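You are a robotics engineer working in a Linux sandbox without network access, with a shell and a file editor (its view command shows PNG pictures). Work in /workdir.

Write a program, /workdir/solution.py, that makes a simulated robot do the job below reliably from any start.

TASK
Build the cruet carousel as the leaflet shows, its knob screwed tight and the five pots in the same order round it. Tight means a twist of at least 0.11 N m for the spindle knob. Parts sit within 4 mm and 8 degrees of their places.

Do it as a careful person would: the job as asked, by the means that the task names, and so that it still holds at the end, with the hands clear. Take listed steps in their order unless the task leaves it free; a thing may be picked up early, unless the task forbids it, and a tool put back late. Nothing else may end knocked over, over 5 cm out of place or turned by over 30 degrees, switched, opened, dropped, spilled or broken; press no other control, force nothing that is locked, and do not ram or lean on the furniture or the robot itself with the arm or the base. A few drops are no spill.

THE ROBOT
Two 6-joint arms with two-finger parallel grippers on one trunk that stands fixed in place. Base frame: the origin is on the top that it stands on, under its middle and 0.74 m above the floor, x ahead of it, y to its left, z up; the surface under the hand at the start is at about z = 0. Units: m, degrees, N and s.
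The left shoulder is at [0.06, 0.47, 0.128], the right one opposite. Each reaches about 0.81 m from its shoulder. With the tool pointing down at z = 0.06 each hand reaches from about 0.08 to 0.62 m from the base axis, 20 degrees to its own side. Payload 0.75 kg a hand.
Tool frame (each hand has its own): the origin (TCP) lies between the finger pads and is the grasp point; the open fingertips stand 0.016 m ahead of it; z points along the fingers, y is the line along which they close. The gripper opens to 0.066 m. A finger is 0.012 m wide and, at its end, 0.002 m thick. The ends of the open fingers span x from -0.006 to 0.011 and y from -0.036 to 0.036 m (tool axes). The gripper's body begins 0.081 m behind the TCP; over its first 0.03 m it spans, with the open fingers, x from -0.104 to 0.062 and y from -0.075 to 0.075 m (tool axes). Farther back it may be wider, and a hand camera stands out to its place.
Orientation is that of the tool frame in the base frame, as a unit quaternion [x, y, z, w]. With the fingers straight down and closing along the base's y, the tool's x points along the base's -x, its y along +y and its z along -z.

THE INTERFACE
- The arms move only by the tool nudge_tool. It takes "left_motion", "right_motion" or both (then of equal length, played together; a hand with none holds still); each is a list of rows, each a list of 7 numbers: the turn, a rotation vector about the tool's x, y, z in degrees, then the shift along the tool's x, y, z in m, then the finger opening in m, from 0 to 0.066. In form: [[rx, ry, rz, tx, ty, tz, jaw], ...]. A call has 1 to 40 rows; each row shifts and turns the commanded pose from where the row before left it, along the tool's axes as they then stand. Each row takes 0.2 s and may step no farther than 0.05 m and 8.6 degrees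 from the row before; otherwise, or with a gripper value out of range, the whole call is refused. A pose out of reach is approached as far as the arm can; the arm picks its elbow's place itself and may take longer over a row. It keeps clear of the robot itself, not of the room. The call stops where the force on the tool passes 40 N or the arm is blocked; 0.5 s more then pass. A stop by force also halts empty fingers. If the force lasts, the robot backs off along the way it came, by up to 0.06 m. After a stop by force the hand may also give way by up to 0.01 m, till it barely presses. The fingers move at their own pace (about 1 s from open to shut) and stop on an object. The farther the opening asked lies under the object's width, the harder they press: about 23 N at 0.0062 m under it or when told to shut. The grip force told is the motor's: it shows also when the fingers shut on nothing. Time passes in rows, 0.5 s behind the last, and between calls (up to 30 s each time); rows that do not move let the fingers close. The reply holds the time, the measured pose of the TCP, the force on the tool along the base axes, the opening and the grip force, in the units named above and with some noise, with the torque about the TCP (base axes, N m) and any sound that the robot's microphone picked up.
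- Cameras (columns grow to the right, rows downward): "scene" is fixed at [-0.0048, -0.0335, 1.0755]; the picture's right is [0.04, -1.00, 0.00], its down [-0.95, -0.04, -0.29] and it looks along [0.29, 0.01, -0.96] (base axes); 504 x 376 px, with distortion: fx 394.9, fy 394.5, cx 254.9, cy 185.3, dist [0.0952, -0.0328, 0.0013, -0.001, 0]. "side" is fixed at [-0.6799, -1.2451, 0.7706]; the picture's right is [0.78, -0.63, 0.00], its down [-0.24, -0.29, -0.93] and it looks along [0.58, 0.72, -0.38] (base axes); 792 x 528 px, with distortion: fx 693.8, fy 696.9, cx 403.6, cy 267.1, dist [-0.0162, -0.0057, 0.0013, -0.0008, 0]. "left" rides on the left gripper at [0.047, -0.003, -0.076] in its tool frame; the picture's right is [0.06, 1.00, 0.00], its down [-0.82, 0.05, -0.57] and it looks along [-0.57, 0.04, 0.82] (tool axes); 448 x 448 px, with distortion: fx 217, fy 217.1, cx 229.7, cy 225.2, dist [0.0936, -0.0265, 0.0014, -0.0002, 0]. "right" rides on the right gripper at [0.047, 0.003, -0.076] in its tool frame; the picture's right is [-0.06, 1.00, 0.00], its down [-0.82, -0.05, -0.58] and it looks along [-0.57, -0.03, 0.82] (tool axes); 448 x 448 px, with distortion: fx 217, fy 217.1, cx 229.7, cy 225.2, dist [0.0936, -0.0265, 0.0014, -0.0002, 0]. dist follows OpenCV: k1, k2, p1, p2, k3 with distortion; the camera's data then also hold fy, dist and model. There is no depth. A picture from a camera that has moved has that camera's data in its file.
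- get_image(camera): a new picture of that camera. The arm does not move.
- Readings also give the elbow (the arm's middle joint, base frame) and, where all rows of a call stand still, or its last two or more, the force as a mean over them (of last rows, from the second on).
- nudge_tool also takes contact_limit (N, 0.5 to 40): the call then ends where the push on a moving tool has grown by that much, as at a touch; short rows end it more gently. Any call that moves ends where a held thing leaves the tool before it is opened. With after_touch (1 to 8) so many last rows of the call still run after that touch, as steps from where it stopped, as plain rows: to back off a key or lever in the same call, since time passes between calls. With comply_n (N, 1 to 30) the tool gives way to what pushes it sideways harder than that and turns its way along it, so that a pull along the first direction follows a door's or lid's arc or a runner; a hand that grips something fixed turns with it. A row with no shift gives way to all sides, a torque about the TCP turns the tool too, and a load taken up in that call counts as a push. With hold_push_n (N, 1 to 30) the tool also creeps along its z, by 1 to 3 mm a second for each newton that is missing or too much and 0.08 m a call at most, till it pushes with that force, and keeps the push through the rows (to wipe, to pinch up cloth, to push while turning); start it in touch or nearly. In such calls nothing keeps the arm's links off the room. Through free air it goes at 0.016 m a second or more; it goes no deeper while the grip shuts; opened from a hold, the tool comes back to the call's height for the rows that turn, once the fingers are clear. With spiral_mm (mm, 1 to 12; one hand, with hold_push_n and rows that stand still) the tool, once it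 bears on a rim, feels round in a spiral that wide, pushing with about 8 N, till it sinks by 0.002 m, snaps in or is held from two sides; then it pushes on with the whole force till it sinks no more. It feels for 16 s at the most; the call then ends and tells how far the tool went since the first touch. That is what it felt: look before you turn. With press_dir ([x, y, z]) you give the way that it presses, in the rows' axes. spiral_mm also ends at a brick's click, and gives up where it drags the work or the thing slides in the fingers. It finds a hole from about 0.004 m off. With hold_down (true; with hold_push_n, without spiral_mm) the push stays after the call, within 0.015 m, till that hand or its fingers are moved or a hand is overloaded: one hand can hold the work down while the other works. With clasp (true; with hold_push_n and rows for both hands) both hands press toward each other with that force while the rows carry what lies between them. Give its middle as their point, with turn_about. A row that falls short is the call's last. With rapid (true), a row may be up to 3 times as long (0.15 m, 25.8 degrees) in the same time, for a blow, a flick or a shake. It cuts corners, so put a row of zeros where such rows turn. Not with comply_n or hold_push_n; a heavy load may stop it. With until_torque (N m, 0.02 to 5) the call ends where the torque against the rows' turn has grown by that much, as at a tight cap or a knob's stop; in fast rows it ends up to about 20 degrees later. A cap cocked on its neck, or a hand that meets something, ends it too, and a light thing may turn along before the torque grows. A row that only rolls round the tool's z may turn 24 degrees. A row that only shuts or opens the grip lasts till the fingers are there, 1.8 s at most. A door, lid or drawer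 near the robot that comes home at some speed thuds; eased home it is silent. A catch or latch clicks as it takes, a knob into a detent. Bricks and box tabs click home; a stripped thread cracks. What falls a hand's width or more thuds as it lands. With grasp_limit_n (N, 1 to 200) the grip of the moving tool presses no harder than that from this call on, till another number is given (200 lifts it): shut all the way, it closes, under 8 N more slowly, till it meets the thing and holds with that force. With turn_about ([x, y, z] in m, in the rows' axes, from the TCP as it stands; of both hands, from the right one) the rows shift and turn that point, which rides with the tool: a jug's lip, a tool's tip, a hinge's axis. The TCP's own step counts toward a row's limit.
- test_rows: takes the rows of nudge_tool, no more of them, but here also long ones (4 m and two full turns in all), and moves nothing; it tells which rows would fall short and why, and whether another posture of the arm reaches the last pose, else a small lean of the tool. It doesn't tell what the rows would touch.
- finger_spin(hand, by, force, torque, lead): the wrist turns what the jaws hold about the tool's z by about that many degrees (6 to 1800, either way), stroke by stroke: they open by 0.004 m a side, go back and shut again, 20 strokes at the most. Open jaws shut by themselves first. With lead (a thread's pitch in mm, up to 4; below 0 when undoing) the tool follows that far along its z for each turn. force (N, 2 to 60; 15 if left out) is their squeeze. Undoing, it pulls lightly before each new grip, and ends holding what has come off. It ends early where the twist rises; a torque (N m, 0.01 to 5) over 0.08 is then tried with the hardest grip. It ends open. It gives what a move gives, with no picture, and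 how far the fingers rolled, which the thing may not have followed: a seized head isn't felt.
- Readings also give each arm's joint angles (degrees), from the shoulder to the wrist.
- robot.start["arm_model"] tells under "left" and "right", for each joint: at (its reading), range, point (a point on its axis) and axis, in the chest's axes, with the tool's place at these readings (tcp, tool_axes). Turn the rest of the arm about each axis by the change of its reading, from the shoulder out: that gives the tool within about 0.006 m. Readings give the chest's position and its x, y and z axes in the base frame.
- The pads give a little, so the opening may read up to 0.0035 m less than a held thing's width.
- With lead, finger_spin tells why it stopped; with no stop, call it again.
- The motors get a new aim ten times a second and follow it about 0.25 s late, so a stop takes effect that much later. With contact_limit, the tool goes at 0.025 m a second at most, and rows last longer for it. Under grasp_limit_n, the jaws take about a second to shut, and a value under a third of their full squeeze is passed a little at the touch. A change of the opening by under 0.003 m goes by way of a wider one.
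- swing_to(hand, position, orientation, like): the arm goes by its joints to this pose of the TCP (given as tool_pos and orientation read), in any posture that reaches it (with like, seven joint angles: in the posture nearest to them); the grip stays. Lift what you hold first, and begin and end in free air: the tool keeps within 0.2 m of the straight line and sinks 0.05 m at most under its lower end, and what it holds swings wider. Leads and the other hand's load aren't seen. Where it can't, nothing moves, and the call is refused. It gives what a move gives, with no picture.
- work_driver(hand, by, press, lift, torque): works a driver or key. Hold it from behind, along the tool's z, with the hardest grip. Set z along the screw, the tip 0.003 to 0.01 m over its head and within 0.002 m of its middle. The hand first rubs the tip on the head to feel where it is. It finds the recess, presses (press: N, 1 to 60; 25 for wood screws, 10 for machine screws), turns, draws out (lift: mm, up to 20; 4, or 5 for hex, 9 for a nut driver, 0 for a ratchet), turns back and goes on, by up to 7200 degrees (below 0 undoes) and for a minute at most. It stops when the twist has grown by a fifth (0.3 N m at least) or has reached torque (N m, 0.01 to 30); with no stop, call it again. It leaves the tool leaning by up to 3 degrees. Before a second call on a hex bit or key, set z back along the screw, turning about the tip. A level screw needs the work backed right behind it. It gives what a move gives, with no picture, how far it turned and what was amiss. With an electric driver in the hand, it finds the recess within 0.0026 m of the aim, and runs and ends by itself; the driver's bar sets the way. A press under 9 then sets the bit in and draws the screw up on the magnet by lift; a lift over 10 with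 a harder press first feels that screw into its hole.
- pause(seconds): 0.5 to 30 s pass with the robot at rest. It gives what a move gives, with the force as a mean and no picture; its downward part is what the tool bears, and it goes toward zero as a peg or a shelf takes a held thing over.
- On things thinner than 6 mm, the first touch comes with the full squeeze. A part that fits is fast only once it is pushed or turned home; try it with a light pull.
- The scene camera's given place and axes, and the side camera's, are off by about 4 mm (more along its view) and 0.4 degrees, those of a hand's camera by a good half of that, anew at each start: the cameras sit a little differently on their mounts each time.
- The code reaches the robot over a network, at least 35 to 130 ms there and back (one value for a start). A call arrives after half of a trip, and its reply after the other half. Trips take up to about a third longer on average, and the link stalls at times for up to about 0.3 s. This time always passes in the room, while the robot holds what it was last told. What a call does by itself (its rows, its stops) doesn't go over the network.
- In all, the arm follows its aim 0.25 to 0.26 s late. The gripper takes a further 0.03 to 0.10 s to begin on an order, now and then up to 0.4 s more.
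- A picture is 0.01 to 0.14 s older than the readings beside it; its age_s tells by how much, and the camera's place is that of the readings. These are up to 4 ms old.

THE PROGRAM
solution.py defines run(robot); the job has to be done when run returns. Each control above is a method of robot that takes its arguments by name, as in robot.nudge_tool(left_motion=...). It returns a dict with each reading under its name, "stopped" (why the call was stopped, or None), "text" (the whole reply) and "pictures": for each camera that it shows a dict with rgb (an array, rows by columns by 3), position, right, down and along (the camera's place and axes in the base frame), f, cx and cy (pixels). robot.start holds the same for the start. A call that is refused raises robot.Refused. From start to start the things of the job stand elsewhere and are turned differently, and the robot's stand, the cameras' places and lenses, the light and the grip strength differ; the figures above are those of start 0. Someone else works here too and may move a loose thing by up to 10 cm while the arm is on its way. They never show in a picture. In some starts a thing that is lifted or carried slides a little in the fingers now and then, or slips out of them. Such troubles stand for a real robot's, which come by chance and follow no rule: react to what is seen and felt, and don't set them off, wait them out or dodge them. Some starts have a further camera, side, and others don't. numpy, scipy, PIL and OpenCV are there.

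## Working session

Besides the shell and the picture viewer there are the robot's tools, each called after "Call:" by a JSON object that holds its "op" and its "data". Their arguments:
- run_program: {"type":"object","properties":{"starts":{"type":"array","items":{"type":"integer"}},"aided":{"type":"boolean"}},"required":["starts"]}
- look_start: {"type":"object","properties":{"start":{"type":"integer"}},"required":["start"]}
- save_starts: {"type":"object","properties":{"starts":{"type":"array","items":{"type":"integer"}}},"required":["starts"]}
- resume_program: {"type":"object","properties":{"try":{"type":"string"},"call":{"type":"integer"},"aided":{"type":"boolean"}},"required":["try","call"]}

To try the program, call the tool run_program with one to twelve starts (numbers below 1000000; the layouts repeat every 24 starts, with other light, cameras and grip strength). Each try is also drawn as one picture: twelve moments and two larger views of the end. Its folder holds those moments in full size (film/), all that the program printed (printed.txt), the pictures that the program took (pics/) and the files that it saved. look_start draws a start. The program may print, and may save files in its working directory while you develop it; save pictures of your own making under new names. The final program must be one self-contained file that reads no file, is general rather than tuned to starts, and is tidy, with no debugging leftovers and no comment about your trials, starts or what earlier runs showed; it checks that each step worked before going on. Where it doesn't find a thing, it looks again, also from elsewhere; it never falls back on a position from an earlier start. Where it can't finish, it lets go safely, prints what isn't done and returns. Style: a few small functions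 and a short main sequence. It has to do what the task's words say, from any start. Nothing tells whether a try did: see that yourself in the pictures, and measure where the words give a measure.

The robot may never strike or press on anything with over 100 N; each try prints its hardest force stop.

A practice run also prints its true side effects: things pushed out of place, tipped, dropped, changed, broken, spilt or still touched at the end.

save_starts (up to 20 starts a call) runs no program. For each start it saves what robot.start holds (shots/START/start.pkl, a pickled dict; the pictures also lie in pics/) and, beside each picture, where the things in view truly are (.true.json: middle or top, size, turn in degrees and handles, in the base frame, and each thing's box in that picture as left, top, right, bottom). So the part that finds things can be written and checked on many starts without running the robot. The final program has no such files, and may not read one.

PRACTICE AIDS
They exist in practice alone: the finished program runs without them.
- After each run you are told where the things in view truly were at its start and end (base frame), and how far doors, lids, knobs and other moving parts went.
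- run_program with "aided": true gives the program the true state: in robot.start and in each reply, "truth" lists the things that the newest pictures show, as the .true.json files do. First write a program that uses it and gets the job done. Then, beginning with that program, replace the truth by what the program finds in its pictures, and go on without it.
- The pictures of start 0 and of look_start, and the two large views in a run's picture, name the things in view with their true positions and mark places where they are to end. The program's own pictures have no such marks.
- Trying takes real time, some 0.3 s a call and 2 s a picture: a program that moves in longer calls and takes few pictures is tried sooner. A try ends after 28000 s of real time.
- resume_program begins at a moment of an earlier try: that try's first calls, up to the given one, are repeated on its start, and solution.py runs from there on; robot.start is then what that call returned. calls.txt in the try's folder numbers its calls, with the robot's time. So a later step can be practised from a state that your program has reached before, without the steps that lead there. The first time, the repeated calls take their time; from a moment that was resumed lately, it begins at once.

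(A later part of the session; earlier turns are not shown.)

```bash
cd /workdir && cat src/e_see.py
```

```text
# ---------------------------------------------------------------- outlines in pictures (sizes in mm)

def lathe(*profile, count=40, x=0, y=0):
    """Corner points of a convex turned piece; the profile holds pairs of radius and height."""
    a = around(count)
    return np.vstack([np.stack([x + r * np.cos(a), y + r * np.sin(a), z + 0 * a], 1) for r, z in profile]) * MM


def prism(x0, x1, *section):
    return np.array([(x, y, z) for x in (x0, x1) for y, z in section]) * MM


def fork(x, foot, block_top, top):
    """A post with two prongs, as three convex pieces."""
    return [prism(x - 2.7, x + 2.7, (-7.3, foot), (7.3, foot), (7.3, block_top), (-7.3, block_top))] + [
        prism(x - 2.7, x + 2.7, (3.9 * s, block_top), (7.3 * s, block_top), (7.3 * s, top), (5.6 * s, top),
              (3.9 * s, top - 4.5)) for s in (-1, 1)]


@dataclass(eq=False)
class Layer:
    """Convex pieces whose joint outline shows as a fall (sign 1) or a rise (sign -1) of a cue toward the outside."""
    pieces: list
    cue: str
    sign: int = 1
    step: float = 2.5

    def contour(self, view, pose):
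        """Points on the outline and its tangents there, in the thing's frame."""
        points, tangents, owners, hulls = [], [], [], []
        for k, piece in enumerate(self.pieces):
            flat = (view.rays(apply(pose, piece)) * view.picture['f']).astype(np.float32)
            ring = cv2.convexHull(flat, returnPoints=False).ravel()
            hulls.append(flat[ring])
            sides = np.roll(piece[ring], -1, 0) - piece[ring]
            run = np.r_[0, np.cumsum(norm(np.roll(flat[ring], -1, 0) - flat[ring], axis=1))]
            at = np.interp(np.arange(self.step / 2, run[-1], self.step), run, np.arange(len(run)))
            i = np.minimum(at.astype(int), len(ring) - 1)
            points.append(piece[ring][i] + sides[i] * (at - i)[:, None])
            tangents.append(sides[i])
            owners.append(np.full(len(i), k))
        points, tangents, owners = map(np.concatenate, (points, tangents, owners))
        outside = view.rays(apply(pose, points)) * view.picture['f'] + 1.5 * view.normals(pose, points, tangents)
        keep = np.ones(len(points), bool)
        for k, hull in enumerate(hulls):
            near = np.flatnonzero(np.all((outside > hull.min(0)) & (outside < hull.max(0)), 1) & (owners != k))
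            sides, offsets = np.roll(hull, -1, 0) - hull, outside[near, None] - hull
            keep[near[np.all(sides[:, 0] * offsets[..., 1] >= sides[:, 1] * offsets[..., 0], 1)]] = False
        return points[keep], tangents[keep]


class Turned:
    """A turned part, given by the corners (radius, height, whether it shows as a rim) of its profile from the foot up."""
    cue, sign = 'any', 1

    def __init__(self, *corners):
        corners = np.array(corners, float)
        self.profile, self.rims = corners[:, :2] * MM, corners[corners[:, 2] > 0, :2] * MM
        closed = np.vstack([(-9, corners[0, 1]), corners[:, :2], (-9, corners[-1, 1])])
        section = cv2.fillPoly(np.zeros((560, 160), np.uint8), [np.round((closed + (0, 20)) * 4).astype(np.int32)], 1)
        self.section = cv2.erode(section, np.ones((5, 5)))

    def contour(self, view, pose):
        """Points on the visible rims and flanks and their tangents, in the part's frame."""
        eye = (inv(pose) @ view.pose)[:3, 3]
        step = 2 * norm(eye) / view.picture['f']
        lines = [np.array([r + 0 * a, a, z + 0 * a, 0 * a, 1 + 0 * a, 0 * a])
                 for r, z in self.rims for a in [around(max(6, int(2 * np.pi * r / step)))]]
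        for (r, z), (dr, dz) in zip(self.profile, np.diff(self.profile, axis=0)):
            offset, span = r * dz + dr * (eye[Z] - z), dz * norm(eye[:2])
            if dz > 0 and abs(offset) < span:
                count = int(np.hypot(dr, dz) * norm(eye[:2]) / norm(eye) / step)
                t = (np.arange(count) + 0.5) / max(count, 1)
                for a in np.arctan2(eye[Y], eye[X]) + np.arccos(offset / span) * np.array([-1, 1]):
                    lines.append(np.array([r + t * dr, a + 0 * t, z + t * dz, dr + 0 * t, 0 * t, dz + 0 * t]))
        r, a, z, dr, da, dz = np.hstack(lines)
        points = np.stack([r * np.cos(a), r * np.sin(a), z], 1)
        tangents = np.stack([dr * np.cos(a) - r * da * np.sin(a), dr * np.sin(a) + r * da * np.cos(a), dz], 1)
        toward = (eye - points) / norm(eye - points, axis=1, keepdims=True)
        x, y, z = np.moveaxis(points + np.geomspace(1, 90, 24)[:, None, None] * MM * toward, -1, 0) / MM
        hidden = sample(self.section, np.stack([np.hypot(x, y), z + 20], -1) * 4, order=0).any(0)
        return points[~hidden], tangents[~hidden]


CRUET_SHAPE = Turned((22.7, 0.5, 1), (22.9, 51, 1), (12, 68, 0), (12, 76, 0), (13.5, 76, 0), (13.4, 84, 1), (10, 86, 0))
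SHAKER_SHAPE = Turned((22.7, 0.5, 1), (22.9, 49.5, 1), (19.6, 55, 1), (19.3, 61.5, 1), (12, 63.5, 0), (0, 64, 0))
SHAPES = {
    'vinegar': CRUET_SHAPE, 'soy': CRUET_SHAPE, 'salt': SHAKER_SHAPE, 'pepper': SHAKER_SHAPE,
    'chilli': Turned((22.7, 0.5, 1), (23, 46, 1), (20, 46, 1), (20, 4, 0)),
    'lid': Turned((19, 0, 0), (19, 5, 0), (23.5, 5, 1), (23.4, 8, 1), (5, 13, 0), (5, 18, 0), (7.3, 20, 0), (7.3, 26, 1)),
    'knob': Turned((10.7, 0, 1), (10.7, 14, 0), (14.8, 15, 1), (14.8, 26, 1), (12.6, 28, 1)),
    'roller': Turned((2.4, -14.8, 1), (2.4, -6, 0), (11.2, -5.8, 1), (12, -4.5, 0),
                     (12, 4.5, 0), (11.2, 5.8, 1), (2.4, 6, 0), (2.4, 14.8, 1)),
}
RING_PLACES = RING_RADIUS * np.c_[np.cos(around(5)), np.sin(around(5))]
FORKS = Layer([apply(rot(Z, a), piece) for a in around(6) for x in (64.3, 84.4) for piece in fork(x, 17.6, 29.2, 39.15)],
              'brass', step=2)
DISC = Layer([lathe((100, 0), (100, 15.3), (97.7, 17.6), count=120)], 'green', step=4)
SPINDLE = Layer([lathe((5.85, 17.6), (5.85, 92), count=16), lathe((2.8, 92), (2.8, 102), count=16)], 'any', step=3)
PLATE = Layer([lathe((110, 0), (110, 6), count=120)], 'wood', step=4)
RINGS = Layer([lathe((27.7, 12), x=x, y=y) for x, y in RING_PLACES], 'light', step=3)
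RING_HOLES = Layer([lathe((25.2, 12), x=x, y=y) for x, y in RING_PLACES], 'light', -1, step=3)
PLATTER = [PLATE, RINGS, RING_HOLES]
FINGER_HULL = np.array([(x, y, z) for z, thick, xs in [(17, 3, (1, 11)), (0, 10, (-7, 13)), (-20, 18, (-18, 16)),
                                                       (-45, 24, (-29, 27))] for x in xs for y in (-1, thick)]) * MM


def camera_pose(picture):
    pose = shift(*picture['position'])
    pose[:3, :3] = Rotation.from_matrix(np.c_[picture['right'], picture['down'], picture['along']]).as_matrix()
    return pose


class View:
    """A picture with the camera's pose and a mask of the pixels that nothing known hides."""

    def __init__(self, picture, pose):
        self.picture, self.pose = picture, pose
        self.rgb = cv2.GaussianBlur(picture['rgb'].astype(np.float32), (0, 0), 0.6)
        self.free = np.pad(np.ones(np.subtract(self.rgb.shape[:2], 2), np.uint8), 1)

    def copy(self):
        twin = copy(self)
        twin.free = self.free.copy()
        return twin

    def rays(self, points):
        local = (points - self.pose[:3, 3]) @ self.pose[:3, :3]
        return np.clip(local[..., :2] / np.maximum(local[..., 2:], 0.005), -3, 3)

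    def pixels(self, points):
        x, y = np.moveaxis(self.rays(points), -1, 0)
        p = self.picture
        k1, k2, p1, p2, k3 = p.get('dist', np.zeros(5))
        r2 = np.minimum(x * x + y * y, 2.2)
        scale = 1 + r2 * (k1 + r2 * (k2 + r2 * k3))
        return np.stack([p['f'] * (x * scale + 2 * p1 * x * y + p2 * (r2 + 2 * x * x)) + p['cx'],
                         p.get('fy', p['f']) * (y * scale + p1 * (r2 + 2 * y * y) + 2 * p2 * x * y) + p['cy']], -1)

    def normals(self, pose, points, tangents):
        along = self.pixels(apply(pose, points + 1e-3 * tangents)) - self.pixels(apply(pose, points))
        return along[:, ::-1] * (1, -1) / (norm(along, axis=1, keepdims=True) + 1e-12)

    def hide(self, points, margin=2):
        """Masks the pixels of a convex body."""
        hull = cv2.convexHull(np.round(self.pixels(points)).astype(np.int32))
        cv2.fillConvexPoly(self.free, hull, 0)
        cv2.polylines(self.free, [hull], True, 0, 2 * margin + 1)

    def hide_solids(self, solids, margin=1):
        for solid in solids:
            self.hide(corners(solid), margin)

    def hide_balls(self, centres, radii):
        depths = (centres - self.pose[:3, 3]) @ self.pose[:3, Z]
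        for pixel, size in zip(self.pixels(centres)[depths > 0.1], (radii / depths)[depths > 0.1]):
            cv2.circle(self.free, tuple(pixel.astype(int).tolist()), int(size * self.picture['f']) + 3, 0, -1)

    def shows(self, pixels):
        return sample(self.free, pixels, order=0, mode='constant') > 0

    def share_of(self, thing):
        """How much of a small part's outline is in view and near enough to be made out."""
        points, _ = SHAPES[thing.kind].contour(self, thing.pose)
        return self.shows(self.pixels(apply(thing.pose, points))).mean() * (norm(thing.middle - self.pose[:3, 3]) < 0.45)

    def disproves(self, thing):
        """Whether the part's place is in plain view from close above and shows nothing like it."""
        sight = self.pose[:3, 3] - thing.middle
        return (norm(sight) < 0.3 and sight[Z] > 0.8 * norm(sight) and self.share_of(thing) > 0.9
                and search(self, SHAPES[thing.kind], thing.pose[None], 0.008)[0] < 0.25)

    @cached_property
    def cues(self):
        r, g, b = np.moveaxis(self.rgb, -1, 0)
        total = r + g + b + 30
        return {'any': np.log(self.rgb + 20), 'brass': 3 * (r - b) / total, 'green': 8 * (g - r) / total,
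                'teal': np.minimum(4 * (g - r) / total, 0.2) - np.log(g + 20) / 2,
                'light': np.log(g + 20), 'blue': np.log(b + 20), 'wood': 5 * (r - 2 * g + b) / total}

    @cached_property
    def grain(self):
        """For each pixel the doubled direction of its edge as a complex number, up to 1 in size for a clear edge."""
        smooth = cv2.GaussianBlur(self.cues['any'], (0, 0), 0.6)
        slope = np.gradient(smooth, axis=1) + 1j * np.gradient(smooth, axis=0)
        return np.complex64(np.sum(slope ** 2, -1) / (np.sum(np.abs(slope) ** 2, -1) + GRAIN ** 2))


GRAIN = 0.035


def sample(image, pixels, order=1, mode='nearest'):
    return map_coordinates(image, [pixels[..., 1], pixels[..., 0]], order=order, mode=mode)


def outline(view, layer, pose):
    """The visible points of the layer's outline in the thing's frame, their pixels and the normals there."""
    points, tangents = layer.contour(view, pose)
    pixels, normals = view.pixels(apply(pose, points)), view.normals(pose, points, tangents)
    keep = view.shows(pixels - 2 * normals) & view.shows(pixels + 2 * normals)
    return points[keep], pixels[keep], normals[keep]


def edges(view, layer, pose, reach):
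    """For each outline point the strongest edge within reach pixels along its normal."""
    points, pixels, normals = outline(view, layer, pose)
    span = np.arange(-reach - 1.5, reach + 1.51, 0.5)
    probes = pixels[:, None] + span[:, None] * normals[:, None]
    cue = view.cues[layer.cue if reach > 2 or layer.cue == 'light' else 'any']
    slopes = np.array([gaussian_filter1d(sample(plane, probes), 1.5, axis=1, order=1)
                       for plane in np.moveaxis(np.atleast_3d(cue), -1, 0)])
    strength = (norm(slopes, axis=0) if cue.ndim == 3 else -layer.sign * slopes[0]) * view.shows(probes)
    i = np.argmax((strength * np.exp(-0.35 * (span / reach) ** 2))[:, 3:-3], 1) + 3
    a, b, c = (strength[np.arange(len(i)), i + d] for d in (-1, 0, 1))
    offsets = span[i] + 0.5 * np.clip(0.5 * (a - c) / np.minimum(a - 2 * b + c, -1e-9), -1, 1)
    return points, pixels + normals * offsets[:, None], normals, np.clip((b - 0.01) / 0.06, 0, 1)


@dataclass
class Fit:
    pose: np.ndarray
    support: float          # the share of the visible outline that lies on an edge
    count: int              # how many outline points were visible
    information: np.ndarray

    @property
    def good(self):
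        return self.support > 0.5 and self.count > 40


def fit(view, layers, prior, doubt, reaches, start=None, axes=np.eye(3)):
    """Moves the layers' outline onto the picture's edges; doubt is that of the prior's turn and shift along the axes."""
    frame = np.kron(np.eye(2), axes)
    stiffness = frame @ np.diag(np.asarray(doubt) ** -2.0) @ frame.T
    pose, trials = prior if start is None else start, np.vstack([np.zeros(6), 1e-5 * np.eye(6)])
    for reach in reaches:
        points, found, normals, weights = map(np.concatenate, zip(*(edges(view, layer, pose, reach) for layer in layers)))
        for _ in range(4):
            misses = np.sum((view.pixels(apply(moved(pose, trials), points)) - found) * normals, -1)
            slope, miss = (misses[1:] - misses[0]) / 1e-5, misses[0]
            scale = max(0.6, reach / 4)
            weighted = slope * weights / (1 + (miss / scale) ** 2) / (2 * scale) ** 2
            information = weighted @ slope.T
            pose = moved(pose, -np.linalg.solve(information + stiffness,
                                                weighted @ miss + stiffness @ difference(pose, prior)))
    support = np.sum((np.abs(miss) < 1) & (weights > 0.15)) / max(len(miss), 1)
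    return Fit(pose, support, len(miss), information)


def search(view, shape, poses, reach, axes=np.eye(3)[:2]):
    """Shifts each pose along the two axes by up to reach. Gives the one whose outline runs best with the picture's edges."""
    stride = 1.5 * norm((poses[0] - view.pose)[:3, 3]) / view.picture['f']
    span = np.arange(-int(reach / stride), int(reach / stride) + 1) * stride
    shifts = np.array([pair for pair in product(span, span) if np.hypot(*pair) <= reach])
    best = -1, poses[0]
    for pose in poses:
        points, tangents = shape.contour(view, pose)
        pixels = view.pixels(apply(pose, points) + np.vstack([np.zeros(3), axes * MM])[:, None])
        pixels = pixels[0] + np.tensordot(shifts / MM, pixels[1:] - pixels[0], 1)
        u, v = np.moveaxis(np.clip(pixels + 0.5, 0, np.subtract(view.free.shape[::-1], 1)).astype(int), -1, 0)
        shown = view.free[v, u]
        agreement = (view.grain[v, u] * shown @ (view.normals(pose, points, tangents) @ (1, -1j)) ** 2).real
        score = agreement / np.maximum(shown.sum(1), 0.85 * len(points))
        best = max(best, (score.max(), shift(*shifts[np.argmax(score)] @ axes) @ pose), key=lambda pair: pair[0])
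    return best


def agreement(view, shape, pose):
    return search(view, shape, pose[None], 0)[0]


def best_of(view, poses, cue, inside, outside):
    """Of the poses, the one at which the cue is highest on the inside points and lowest on the outside points."""
    means = []
    for points in (inside, outside):
        pixels = view.pixels(apply(poses, points))
        shown = view.shows(pixels)
        means.append((np.sum(sample(cue, pixels) * shown, 1), shown.sum(1)))
    (high, n), (low, m) = means
    score = (high / np.maximum(n, 1) - low / np.maximum(m, 1)) * np.sqrt(np.minimum(n / len(inside), m / len(outside)))
    return poses[np.argmax(score)], score.max()


def grid_about(pose, half, step):
    span = np.arange(-half, half + step / 2, step)
    return shift(*np.reshape(np.meshgrid(span, span), (2, -1))) @ pose


def fit_base(view, guess, tilt=0.5 * DEG, height=2 * MM, half=0.012):
    """The base near the guess; its turn is the one nearest to the guess's."""
    doubt = [tilt, tilt, 1, 0.05, 0.05, height]
    pose, _ = best_of(view, grid_about(guess, half, 0.004), view.cues['green'], lathe((92, 17.6)), lathe((108, 4)))
    pose = fit(view, [DISC], guess, doubt, (12, 8, 5), pose).pose
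    posts = np.vstack([lathe((r, z), count=6) for r in (64.3, 84.4) for z in (24, 30)])
    pose, _ = best_of(view, pose @ rot(Z, np.arange(-30, 30, 1.5) * DEG), view.cues['brass'], posts, apply(rot(Z, 0.4), posts))
    pose = fit(view, [DISC, FORKS], guess, doubt, (8, 6, 4, 3), pose).pose
    return fit(view, [DISC, FORKS, SPINDLE], guess, doubt, (3, 2, 2), pose)


def fit_platter(view, guess, tilt=0.5 * DEG, height=2 * MM, half=0.012):
    """The platter near the guess; its turn is the one nearest to the guess's."""
    doubt = [tilt, tilt, 1, 0.05, 0.05, height]
    pose, _ = best_of(view, grid_about(guess, half, 0.004), view.cues['wood'], lathe((106, 6)), lathe((116, 0)))
    pose = fit(view, [PLATE], guess, doubt, (10, 6), pose).pose
    on, off = (np.vstack([lathe((r, 12), count=24, x=x, y=y) for x, y in RING_PLACES]) for r in (26.5, 20))
    blurred = cv2.GaussianBlur(view.cues['light'], (0, 0), 2)
    pose, _ = best_of(view, pose @ rot(Z, np.arange(-36, 36, 1.0) * DEG), blurred, on, off)
    return fit(view, PLATTER, guess, doubt, (8, 6, 4, 3, 2, 2), pose)


FITTERS = {'base': fit_base, 'platter': fit_platter}


# ---------------------------------------------------------------- the hands' cameras

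def camera_of(side, read, camera, errors):
    """Where a hand's camera truly is, given the readings and the place that they tell for it."""
    mounted = inv(tool_at(SHOULDER[side], read)) @ camera
    return tool_at(SHOULDER[side] + errors[14:], true_joints(read, errors)) @ moved(mounted, errors[8:14])


def look(arm):
    """A new picture of the hand's camera, with the fingers masked."""
    picture = arm.robot.get_image(camera=arm.side)['pictures'][arm.side]
    view = View(picture, camera_of(arm.side, arm.read, camera_pose(picture), arm.errors))
    opening, margin = (arm.width + 8 * MM, 0) if arm.held else (arm.width, 2)
    for side in (1, -1):
        view.hide(apply(arm.tool, (FINGER_HULL + (0, opening / 2, 0)) * (1, side, 1)), margin)
    return view


def calibrate(arm, base):
    """Finds the errors of the arm's readings that best explain its sightings of the level base; gives the worst miss."""
    def misses(x):
        pose = base.pose @ rot(Z, x[-1])
        seen = [weight @ difference(camera_of(arm.side, read, camera, x[:-1]) @ relative, pose)
                for read, camera, relative, weight in arm.sightings]
        return np.concatenate(seen + [x / np.r_[ERROR_DOUBT, 1.5 * DEG]])

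    solution = least_squares(misses, np.r_[arm.errors, 0], x_scale=0.01)
    arm.errors = solution.x[:-1]
    return np.abs(solution.fun[:-len(solution.x)]).max()
```

```bash
cd /workdir && cat src/f_find.py src/g_look.py
```

```text
# ---------------------------------------------------------------- finding the big things from above

CELL = 3 * MM
TABLE = np.stack(np.meshgrid(np.arange(-0.12, 0.76, CELL), np.arange(-0.6, 0.66, CELL), 0.0, indexing='ij'), -1)[:, :, 0]
TRAYS = 'roller tray', 'platter tray'


def frame(length, width, z=0, count=6):
    """Points round a rectangle."""
    corners = np.array([(1, 1, 0), (-1, 1, 0), (-1, -1, 0), (1, -1, 0)]) * (length / 2, width / 2, 0) + (0, 0, z)
    return np.linspace(corners, np.roll(corners, -1, 0), count, endpoint=False).reshape(-1, 3) * MM


def sheet(margin):
    """Points round the leaflet's face."""
    return apply(rot(Y, -62 * DEG) @ shift(151 * MM), frame(297 + 2 * margin, 420 + 2 * margin))


TRAY_RIM = Layer([np.vstack([lathe((12, 0), (12, 12), count=16, x=x, y=y) for x in (-153, 153) for y in (-128, 128)])],
                 'brass', step=6)
CRADLE_POSTS = Layer([apply(shift(x * MM, y * MM) @ rot(Z, np.pi / 2), piece) for x, y in CRADLES for piece in fork(0, 5, 16, 26)],
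                     'light', -1)
CRADLE_TOPS = np.c_[CRADLES, np.full(len(CRADLES), 16)] * MM


def anywhere(view, cue, inside, outside, turns=(0,), away_from=(), by=0.24):
    """The pose on the table at which the cue is highest on the inside points against the outside points."""
    places = TABLE[40:-30:5, 30:-30:5].reshape(-1, 3)
    for pose in away_from:
        places = places[norm(places - pose[:3, 3], axis=1) > by]
    cue = cv2.GaussianBlur(view.cues[cue], (0, 0), 1.5)
    return max((best_of(view, shift(*places.T) @ rot(Z, turn * DEG), cue, inside, outside) for turn in turns),
               key=lambda pair: pair[1])[0]


def fit_flat(view, layers, guess, reaches):
    return fit(view, layers, guess, [1e-4, 1e-4, 5 * DEG, 0.02, 0.02, 1e-4], reaches)


def find_leaflet(view):
    pose = anywhere(view, 'blue', sheet(-15), sheet(20), range(-30, 31, 6))
    return fit_flat(view, [Layer([sheet(0)], 'blue', step=4)], pose, (8, 5, 3)).pose


def find_trays(view):
    """The poses of the tray with the cradles and of the other one."""
    poses = []
    for _ in TRAYS:
        pose = anywhere(view, 'brass', frame(300, 250, 5), frame(360, 310), range(-90, 90, 9), poses)
        poses.append(fit_flat(view, [TRAY_RIM], pose, (10, 6, 3)).pose)
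    ways = np.array([pose @ rot(Z, turn) for pose in poses for turn in around(2)])
    dark = -cv2.erode(view.cues['light'], np.ones((5, 5)))
    pose, _ = best_of(view, ways, dark, CRADLE_TOPS, np.vstack([CRADLE_TOPS + (side, 0, 0) for side in (-0.03, 0.03)]))
    return pose, max(poses, key=lambda other: apart(other, pose))


def find_disc(view, kind, height):
    """The pose of the base or the platter, anywhere at that height; None if it does not show."""
    cue, radius, top = ('teal', 100, 17.6) if kind == 'base' else ('wood', 110, 6)
    inside, outside = lathe((radius - 9, top), (radius / 2, top), count=16), lathe((radius + 13, 0))
    tried = []
    for _ in range(6):
        tried.append(anywhere(view, cue, inside + height * UP, outside + height * UP, away_from=tried, by=0.04))
        found = FITTERS[kind](view, shift(z=height) @ tried[-1], half=0.016)
        if found.good:
            return level(found.pose, height)
    return None


# ---------------------------------------------------------------- finding the small parts with a hand's camera

@dataclass
class Paint:
    """How a part stands out: by a sum of log red, green and blue beyond a least value, on a band round its axis (mm)."""
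    weights: tuple
    least: float
    contrast: float
    radius: float
    height: float
    sure: float = 0.5               # the score from which its outline is believed
    blue: tuple = (-0.35, 0.4)      # the range of its log blue over green
    tries: int = 2                  # how many spots in a picture are tested for it


PAINTS = {
    'vinegar': Paint((0, 1, -1), 0.65, 0.1, 18, 58, blue=(-9, -0.35)),
    'soy': Paint((-0.3, 0, 1.3), -9, 0.22, 18, 58, sure=0.45),
    'salt': Paint((-1, 0, 1), 0.22, 0.06, 21.3, 52, blue=(0.18, 9)),
    'pepper': Paint((-0.7, 1, -0.3), 0.08, 0.012, 21.3, 52, blue=(-0.4, 0.18)),
    'chilli': Paint((1, -1.5, 0.5), 0.3, 0.1, 21, 45, sure=0.55),
    'lid': Paint((1, -1.5, 0.5), 0.3, 0.1, 17, 10, sure=0.55),
    'knob': Paint((-0.4, -0.6, 0), 0.1, 0.12, 14, 27, sure=0.62, tries=8),
    'roller': Paint((-0.3, 0, 1.3), -9, 0.16, 12, 0, sure=0.33, tries=6),
}


def floor_at(world, points):
    """The height of whatever a loose part would rest on there."""
    height = np.zeros(points.shape[:-1])
    for thing in world.all(*TRAYS, 'base', 'platter'):
        pose, size = thing.solids[0]
        top = pose[Z, 3] + size[3] - (6 * MM if thing.kind == 'platter' else 0)
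        inside = distance((pose, size), points * (1, 1, 0) + pose[Z, 3] * UP) < 0
        height = np.where(inside, np.maximum(height, top), height)
    return height


def tint(view, floor):
    """The picture's log colours less those of the bare table."""
    inner = np.s_[40:-50:5, 50:-50:5]
    bare = view.pixels(TABLE[inner][floor[inner] == 0])
    u, v = bare[view.shows(bare)].astype(int).T
    colours = view.cues['any']
    return colours - np.median(colours[v, u] if len(u) > 20 else colours[view.free > 0], 0)


def spots(view, paint, cue, floor):
    """The places on the table at which the cue stands out most as a spot of the paint's size."""
    lift = max(paint.height - 8, 16) * MM * UP
    points = TABLE + floor[..., None] * UP + lift
    near = np.abs(TABLE - view.pose[:3, 3]).max(-1) < 0.45
    pixels = np.full(floor.shape + (2,), -1, np.float32)
    pixels[near] = view.pixels(points[near])
    shown = cv2.remap(view.free, pixels, None, cv2.INTER_NEAREST) & (norm(points - view.pose[:3, 3], axis=-1) < 0.45)
    cue = cv2.dilate(np.where(shown, cv2.remap(cue, pixels, None, cv2.INTER_LINEAR), -9), np.ones((3, 3))) * shown
    share, total = (cv2.GaussianBlur(np.float32(a), (0, 0), 0.5 * paint.radius * MM / CELL) for a in (shown, cue))
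    mean = np.where(share > 0.4, total / np.maximum(share, 0.4), -9)
    i, j = np.nonzero(shown & (share > 0.6))
    steps = np.round(lathe((1.8 * paint.radius + 4, 0), count=8)[:, :2] / CELL).astype(int)
    ring = np.sort([mean[(i + di) % mean.shape[0], (j + dj) % mean.shape[1]] for di, dj in steps], 0)
    contrast = np.zeros_like(mean)
    contrast[i, j] = (mean[i, j] - ring[-2]) * (ring[-4] > -9)
    peaks = (contrast > paint.contrast) & (contrast == cv2.dilate(contrast, np.ones((11, 11))))
    return list((points[peaks] - lift)[np.argsort(-contrast[peaks])[:paint.tries]])


def stands_out(view, paint, colours, cue, pose):
    """Whether the upper, near side of the part's band has the right hue and more of the cue than the floor round it."""
    toward = pose[:3, :3].T @ ((view.pose - pose)[:3, 3] + 0.3 * UP)
    side = pose @ rot(Z, np.arctan2(toward[Y], toward[X]) + np.linspace(-0.7, 0.7, 9))
    band = view.pixels(apply(side, np.array([[paint.radius, 0, paint.height]]) * MM)[:, 0])
    ring = view.pixels(apply(pose, paint.height * MM * UP[None]) + lathe((1.8 * paint.radius + 4, 0), count=20))
    ring = ring[view.shows(ring)]
    return (len(ring) > 3 and paint.blue[0] < np.median(sample(colours[..., 2] - colours[..., 1], band)) < paint.blue[1]
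            and np.median(sample(cue, band)) - np.percentile(sample(cue, ring), 80) > 0.4 * paint.contrast)


def resting_poses(kind):
    """The ways in which a part rests over the origin, in groups, the usual one first."""
    if kind == 'roller':
        return [shift(z=12 * MM) @ rot(Z, around(15) / 2) @ rot(Y, np.pi / 2),
                shift(z=12 * MM) @ rot(Z, around(24)) @ rot(Y, 46 * DEG)]
    if kind in POTS:
        length = SHAPES[kind].profile[-1, 1]
        return [np.eye(4)[None], shift(z=23 * MM) @ rot(Z, around(24)) @ rot(Y, np.pi / 2) @ shift(z=-length / 2)]
    return [np.eye(4)[None]]


def match(view, kind, place, reach):
    """The score and the pose of the part that best fits the picture near the place on the floor."""
    shape, best = SHAPES[kind], (-1, None)
    for rank, poses in enumerate(resting_poses(kind)):
        if best[0] < PAINTS[kind].sure + 0.05:
            _, pose = search(view, shape, shift(*place) @ poses, reach)
            pose = fit(view, [shape], pose, [0.3 * DEG, 0.3 * DEG, 10 * DEG, 0.01, 0.01, 1.5 * MM], (4, 2, 1.5)).pose
            best = max(best, (agreement(view, shape, pose) - 0.04 * rank, pose), key=lambda pair: pair[0])
    return best


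def track_trays(world, view):
    for tray in world.all(*TRAYS):
        layers, pose = [TRAY_RIM], tray.pose
        if tray.kind == 'roller tray' and view.shows(view.pixels(apply(pose, CRADLE_TOPS))).sum() > 3:
            beside = np.vstack([CRADLE_TOPS + (side, 0, 0) for side in (-0.016, 0.016)])
            pose, _ = best_of(view, grid_about(pose, 0.015, 0.002), -view.cues['light'], CRADLE_TOPS, beside)
            layers.append(CRADLE_POSTS)
        if apart(pose, view.pose) < 0.3:
            found = fit(view, layers, tray.pose, [1e-4, 1e-4, 1 * DEG, 5 * MM, 5 * MM, 1e-4], (8 // len(layers), 3, 3), pose)
            if found.count > 40 and found.support > 0.5:
                tray.pose = found.pose


def on_fork(world, roller):
    return min(apart(seat.pose, roller.pose) for seat in fork_seats(world.one('base'))) < 0.012


def candidates(world, view, kind, colours, floor):
    """Parts of that kind where some are known to lie or the colours suggest one, each with its score and the score needed."""
    paint, found = PAINTS[kind], []
    cue = np.maximum(colours @ np.float32(paint.weights), paint.least)

    def test(place, reach, need):
        score, pose = match(view, kind, place, reach)
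        if score > need and stands_out(view, paint, colours, cue, pose):
            found.append((score, need, Thing(kind, pose)))

    for thing in world.loose(kind):
        if view.share_of(thing) > 0.7:
            height = max(floor_at(world, thing.middle), (thing.middle[Z] - 12 * MM) * (kind == 'roller' and on_fork(world, thing)))
            test(np.r_[thing.middle[:2], height], 0.014, paint.sure - 0.1)
    for place in spots(view, paint, cue, floor) if kind == 'roller' or not found else []:
        if all(norm((place - thing.middle)[:2]) > 0.02 for _, _, thing in found):
            test(place, 0.012 if kind == 'roller' else 0.03, paint.sure)
    return found


def overlap(a, b):
    radii = [SOLIDS[thing.kind][0][1][2] for thing in (a, b)]
    return norm((a.middle - b.middle)[:2]) < 0.7 * sum(radii)


def hide_fixtures(world, view):
    """Masks what would be taken for a small part."""
    leaflet, base, platter = (world.one(kind) for kind in ('leaflet', 'base', 'platter'))
    view.hide(apply(leaflet.pose, np.vstack([sheet(5), sheet(5) * (1.4, 1, 0)])))
    view.hide_solids(world.stand, 3)
    view.hide_solids(world.one('roller tray').solids[len(TRAY):] + platter.solids[platter.fitted:])
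    if platter.fitted:
        rings = np.vstack([lathe((26.5, 11), x=x, y=y) for x, y in RING_PLACES])
        view.hide_balls(apply(platter.pose, rings), np.zeros(len(rings)))
    else:
        view.hide_solids([solid for solid in base.solids[1:]
                          if all(apart(solid[0], roller.pose) > 0.015 for roller in world.loose('roller'))])


def scan(world, view):
    """Brings the loose parts up to date from a hand's view, the big ones first. Gives those that it shows."""
    view.hide_solids([solid for thing in world.all(*PAINTS) if thing.fitted for solid in thing.solids])
    track_trays(world, view)
    hide_fixtures(world, view)
    floor = floor_at(world, TABLE)
    colours, seen = tint(view, floor), []
    for group in (POTS + ('lid',), ('roller', 'knob')):
        kinds = [kind for kind in group if world.wanted(kind)]
        found = [entry for kind in kinds for entry in candidates(world, view, kind, colours, floor)]
        for _, need, new in sorted(found, key=lambda entry: entry[1] - entry[0]):
            if agreement(view, SHAPES[new.kind], new.pose) > need and not any(overlap(new, other) for other in seen):
                seen.append(world.record(new))
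                view.hide_solids(new.solids)
        for thing in world.loose(*kinds):
            if thing not in seen and (any(overlap(thing, other) for other in seen) or view.disproves(thing)):
                world.things.remove(thing)
        view.hide_solids([solid for thing in world.loose(*kinds) for solid in thing.solids])
    return seen


# ---------------------------------------------------------------- looking

class Lost(Failed):
    """The base or the platter is not where it was."""

    def __init__(self, thing):
        super().__init__(f'the {thing.kind} is not where it was')
        self.thing = thing


def scene_view(world):
    """Parks the arms and takes the scene camera's picture."""
    for arm in world.arms:
        park(world, arm)
    picture = world.robot.get_image(camera='scene')['pictures']['scene']
    view = View(picture, camera_pose(picture))
    view.hide_solids(world.stand)
    for arm in world.arms:
        centres, radii = robot_balls(arm.shoulder, arm.q, WIDE)
        view.hide_balls(centres, radii + 0.012)
    return view


def look_at(world, arm, place, range_, near=None):
    park(world, world.other(arm))
    arm.jaw = WIDE
    travel(world, arm, viewpoint(world, arm, place, range_, arm.q if near is None else near))
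    return look(arm)


def find_holder(world, kind, height):
    """The pose of the base or the platter, by the scene camera or else by a hand's camera from high up."""
    for arm in [None, None] + world.arms:
        view = look_at(world, arm, (0.3, arm.shoulder[Y] / 5, 0), 0.42) if arm else scene_view(world)
        view.hide(apply(world.one('leaflet').pose, sheet(3)))
        pose = find_disc(view, kind, height)
        if pose is not None:
            return pose
    raise Failed(f'the {kind} was not found')


def survey(world):
    """Draws the hands in and finds the big things."""
    for arm in world.arms:
        travel(world, arm, np.r_[arm.q[0], PARKED[1:]])
    view = scene_view(world)
    world.things = [Thing('leaflet', find_leaflet(view))]
    view.hide(apply(world.one('leaflet').pose, sheet(3)))
    world.things += [Thing(kind, find_holder(world, kind, height)) for kind, height in (('base', 0), ('platter', 5 * MM))]
    view.hide_solids(world.one('platter').solids)
    world.things += map(Thing, TRAYS, find_trays(view))
    note('survey', [(t.kind, t.pose[:2, 3] / MM, round(heading(t.pose) / DEG)) for t in world.things])


def sight_base(world, arm, near, range_):
    """Looks at the base from near the given posture and refines the arm's errors; False if the view does not fit."""
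    base = world.one('base')
    view = look_at(world, arm, base.pose[:3, 3] + 0.02 * UP, range_, near)
    rough = len(arm.sightings) < 2
    found = fit_base(view, base.pose, (4 if rough else 2) * DEG, (10 if rough else 5) * MM, 0.06 if rough else 0.02)
    note('sight', arm.side, found.support, found.count, difference(found.pose, base.pose))
    if not found.good:
        return False
    spread = inv(found.information + np.eye(6)) + np.diag([0.15 * DEG] * 3 + [0.5 * MM] * 3) ** 2
    arm.sightings.append((arm.read, camera_pose(view.picture), inv(view.pose) @ found.pose, np.linalg.cholesky(inv(spread)).T))
    worst = calibrate(arm, base)
    note('cal', worst, arm.errors[:11] / DEG, arm.errors[11:] / MM)
    return worst < 4


def learn_errors(world, arm):
    """Views of the base from several sides tell what the arm's readings are off by, if it stands still meanwhile."""
    base, way = world.one('base'), np.sign(arm.shoulder[Y])
    views = (60, 0, 0.28), (85, 100 * way, 0.22), (45, 20 * way, 0.2), (85, -100 * way, 0.22)
    for _ in range(4):
        arm.sightings, arm.errors, place = [], 0 * arm.errors, base.pose
        x, y, _ = place[:3, 3] - arm.shoulder
        good = sum(sight_base(world, arm, np.array([np.arctan2(y, x) / DEG, 25, 55, 0, wrist, roll]) * DEG, range_)
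                   for wrist, roll, range_ in views)
        base.pose = find_holder(world, 'base', 0)
        if good >= 3 and apart(base.pose, place) < 4 * MM:
            return
    raise Failed(f"the {arm.side} hand's camera does not find the base")


def refit(world, view, holder):
    """Fits the base or the platter near where it was; if that works, it is moved there with all that is fitted to it."""
    view = view.copy()
    view.hide_solids([solid for thing in world.all(*POTS, 'knob') for solid in thing.solids if thing.fitted], 3)
    found = FITTERS[holder.kind](view, holder.pose, 1 * DEG, 3 * MM, 0.016)
    note('refit', holder.kind, found.support, found.count, difference(found.pose, holder.pose))
    if found.good:
        world.slide(holder, level(found.pose, holder.pose[Z, 3]))
    return found


def track(world, view, holder):
    if not refit(world, view, holder).good:
        raise Lost(holder)


def refind(world, holder):
    """Finds the base or the platter after it was lost; what is fitted to it tells how it is turned."""
    pose = find_holder(world, holder.kind, holder.pose[Z, 3])
    if apart(pose, holder.pose) > 0.012:
        world.slide(holder, shift(*(pose - holder.pose)[:2, 3]) @ holder.pose)
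    view = look_at(world, world.nearest_arm(holder.middle), holder.middle, 0.28)
    track(world, view, holder)
    parts = [thing for thing in world.all(*POTS, 'roller') if thing.fitted and thing.seat.holder is holder]
    turns = holder.pose @ rot(Z, around(6 if holder.kind == 'base' else 5))
    scores = [sum(search(view, SHAPES[part.kind], pose @ part.seat.local[None], 3 * MM)[0] for part in parts) for pose in turns]
    world.move(holder, turns[np.argmax(scores)])


def confirm(world, view, thing):
    """Brings the thing and all round it up to date from a close view."""
    for holder in world.holders:
        rim = view.pixels(apply(holder.pose, lathe((100, 10))))
        if holder is thing:
            track(world, view, holder)
        elif view.shows(rim).mean() > 0.6 and norm(holder.middle - view.pose[:3, 3]) < 0.3:
            if refit(world, view, holder).support < 0.3:
                raise Lost(holder)
    if thing not in scan(world, view) + world.holders:
        world.things = [other for other in world.things if other is not thing]
        raise Failed(f'the {thing.kind} is not where it was')


def unseen_places(world):
    """A grid of the places where a small part may lie."""
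    places = np.array(list(product(np.arange(-0.04, 0.7, 0.04), np.arange(-0.48, 0.58, 0.04), [0.0])))
    places[:, :2] += world.chance.uniform(0, 0.03, 2)
    places[:, Z] = floor_at(world, places)
    solids = world.stand + [solid for thing in world.all('leaflet', 'platter') for solid in thing.solids]
    return places[np.min([distance(solid, places) for solid in solids], 0) > 0.025]


def sweep(world, kinds, range_):
    """Looks over the table, onward from where the hand is, till no part of these kinds is missing."""
    places, arm = unseen_places(world), max(world.arms, key=lambda arm: travel_between(arm.q, PARKED))
    last = arm.tool[:3, 3]
    while len(places) and world.missing(kinds):
        crowd = np.sum(norm(places - places[:, None], axis=2) < 0.13, 1)
        last = places[np.argmax(crowd - 30 * norm(places - last, axis=1) - 25 * (places[:, Y] * arm.shoulder[Y] < 0))]
        places, arm = places[norm(places - last, axis=1) > 0.05], world.nearest_arm(last)
        try:
            view = look_at(world, arm, last, range_)
        except Failed:
            continue
        seen = scan(world, view)
        covered = view.shows(view.pixels(places[:, None] + lathe((18, 0), (18, 50), count=5))).all(1)
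        places = places[~covered | (norm(places - view.pose[:3, 3], axis=1) > 0.42)]
        note('sweep', arm.side, last, len(places), [t.kind for t in seen], 'missing', world.missing(kinds))


def search_for(world, kind):
    """Looks for parts of that kind: closely at those that may have been taken for another kind, then everywhere."""
    for thing in world.loose(*PAINTS):
        if world.missing([kind]) and len(world.loose(thing.kind)) > world.wanted(thing.kind):
            scan(world, look_at(world, world.nearest_arm(thing.middle), thing.middle, 0.19))
    for range_ in (0.32, 0.25):
        if not world.loose(kind):
            sweep(world, [kind], range_)
    if not world.loose(kind):
        raise Failed(f'no loose {kind} was found')


def fit_held(view, arm):
    """The pose of the held part, which may have slid or swung between the fingers."""
    tool, pose, axes = arm.tool, arm.tool @ arm.in_hand, arm.tool[:3, :3]
    if arm.held.kind == 'platter':
        found = fit(view, PLATTER, pose, [4 * DEG] * 3 + [3 * MM] * 3, (12, 8, 6, 4, 3, 2, 2))
        note('held platter', found.support, found.count, difference(found.pose, pose))
        return found.pose if found.good else pose
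    shape, best = SHAPES[arm.held.kind], (0.25, pose)
    for swing in (0, 6, -6, 12, -12, 20, -20):
        prior = tool @ rot(Y, swing * DEG) @ arm.in_hand
        _, start = search(view, shape, prior[None], 0.01, axes.T[[X, Z]])
        found = fit(view, [shape], prior, np.r_[[1.5 * DEG] * 3, 3 * MM, 1 * MM, 4 * MM], (4, 3, 2, 1.5), start, axes).pose
        best = max(best, (agreement(view, shape, found) - 0.012 * abs(swing), found), key=lambda pair: pair[0])
    note('held', arm.held.kind, best[0], difference(inv(tool) @ best[1], arm.in_hand))
    return best[1]


def fit_seated(view, thing):
    """The score and the pose of a part that lies in or near its seat."""
    shape, seat = SHAPES[thing.kind], thing.seat.pose
    starts = shift(*seat[:3, 3]) @ rot(Z, np.array([0, -15, 15, -30, 30]) * DEG) @ shift(*-seat[:3, 3]) @ seat
    _, start = search(view, shape, starts if thing.kind == 'roller' else seat[None], 0.01)
    pose = fit(view, [shape], seat, [3 * DEG, 3 * DEG, 10 * DEG, 6 * MM, 6 * MM, 1 * MM], (4, 2, 1.5), start).pose
    return agreement(view, shape, pose), pose


def check_hold(world, arm, holder):
    """Looks at the held part and at the thing that is to take it."""
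    view = look(arm)
    arm.in_hand = inv(arm.tool) @ fit_held(view, arm)
    if holder and arm.held.kind != 'platter':
        view.hide(apply(arm.tool, arm.load), 5)
        track(world, view, world.holders[0])
        if holder.kind == 'chilli':
            score, pose = fit_seated(view, holder)
            note('chilli', score, difference(pose, holder.pose))
            if score > 0.3:
                holder.pose = shift(*(pose @ shift(z=0.046))[:2, 3], holder.pose[Z, 3])


def check_seats(world, arm, things, within):
    """Looks at fitted parts; one that does not sit in its place counts as loose again."""
    view = look_at(world, arm, np.mean([thing.seat.pose[:3, 3] for thing in things], 0) + 0.01 * UP,
                   0.2 if len(things) == 1 and things[0].kind != 'platter' else 0.27)
    track(world, view, world.holders[0])
    for thing in things:
        if thing.kind == 'platter':
            continue
        (score, pose), seat = fit_seated(view, thing), thing.seat.pose
        tilt = norm(turn_between(pose[:3, Z], seat[:3, Z]))
        note('seated', thing.kind, score, difference(pose, seat), tilt / DEG)
        thing.pose = pose
        if score < PAINTS[thing.kind].sure - 0.12 or apart(pose, seat) > within or tilt > (12 if thing.kind == 'roller' else 6) * DEG:
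            thing.seat = None
    for thing in things:
        if not thing.fitted:
            raise Failed(f'the {thing.kind} does not sit in its place')
```

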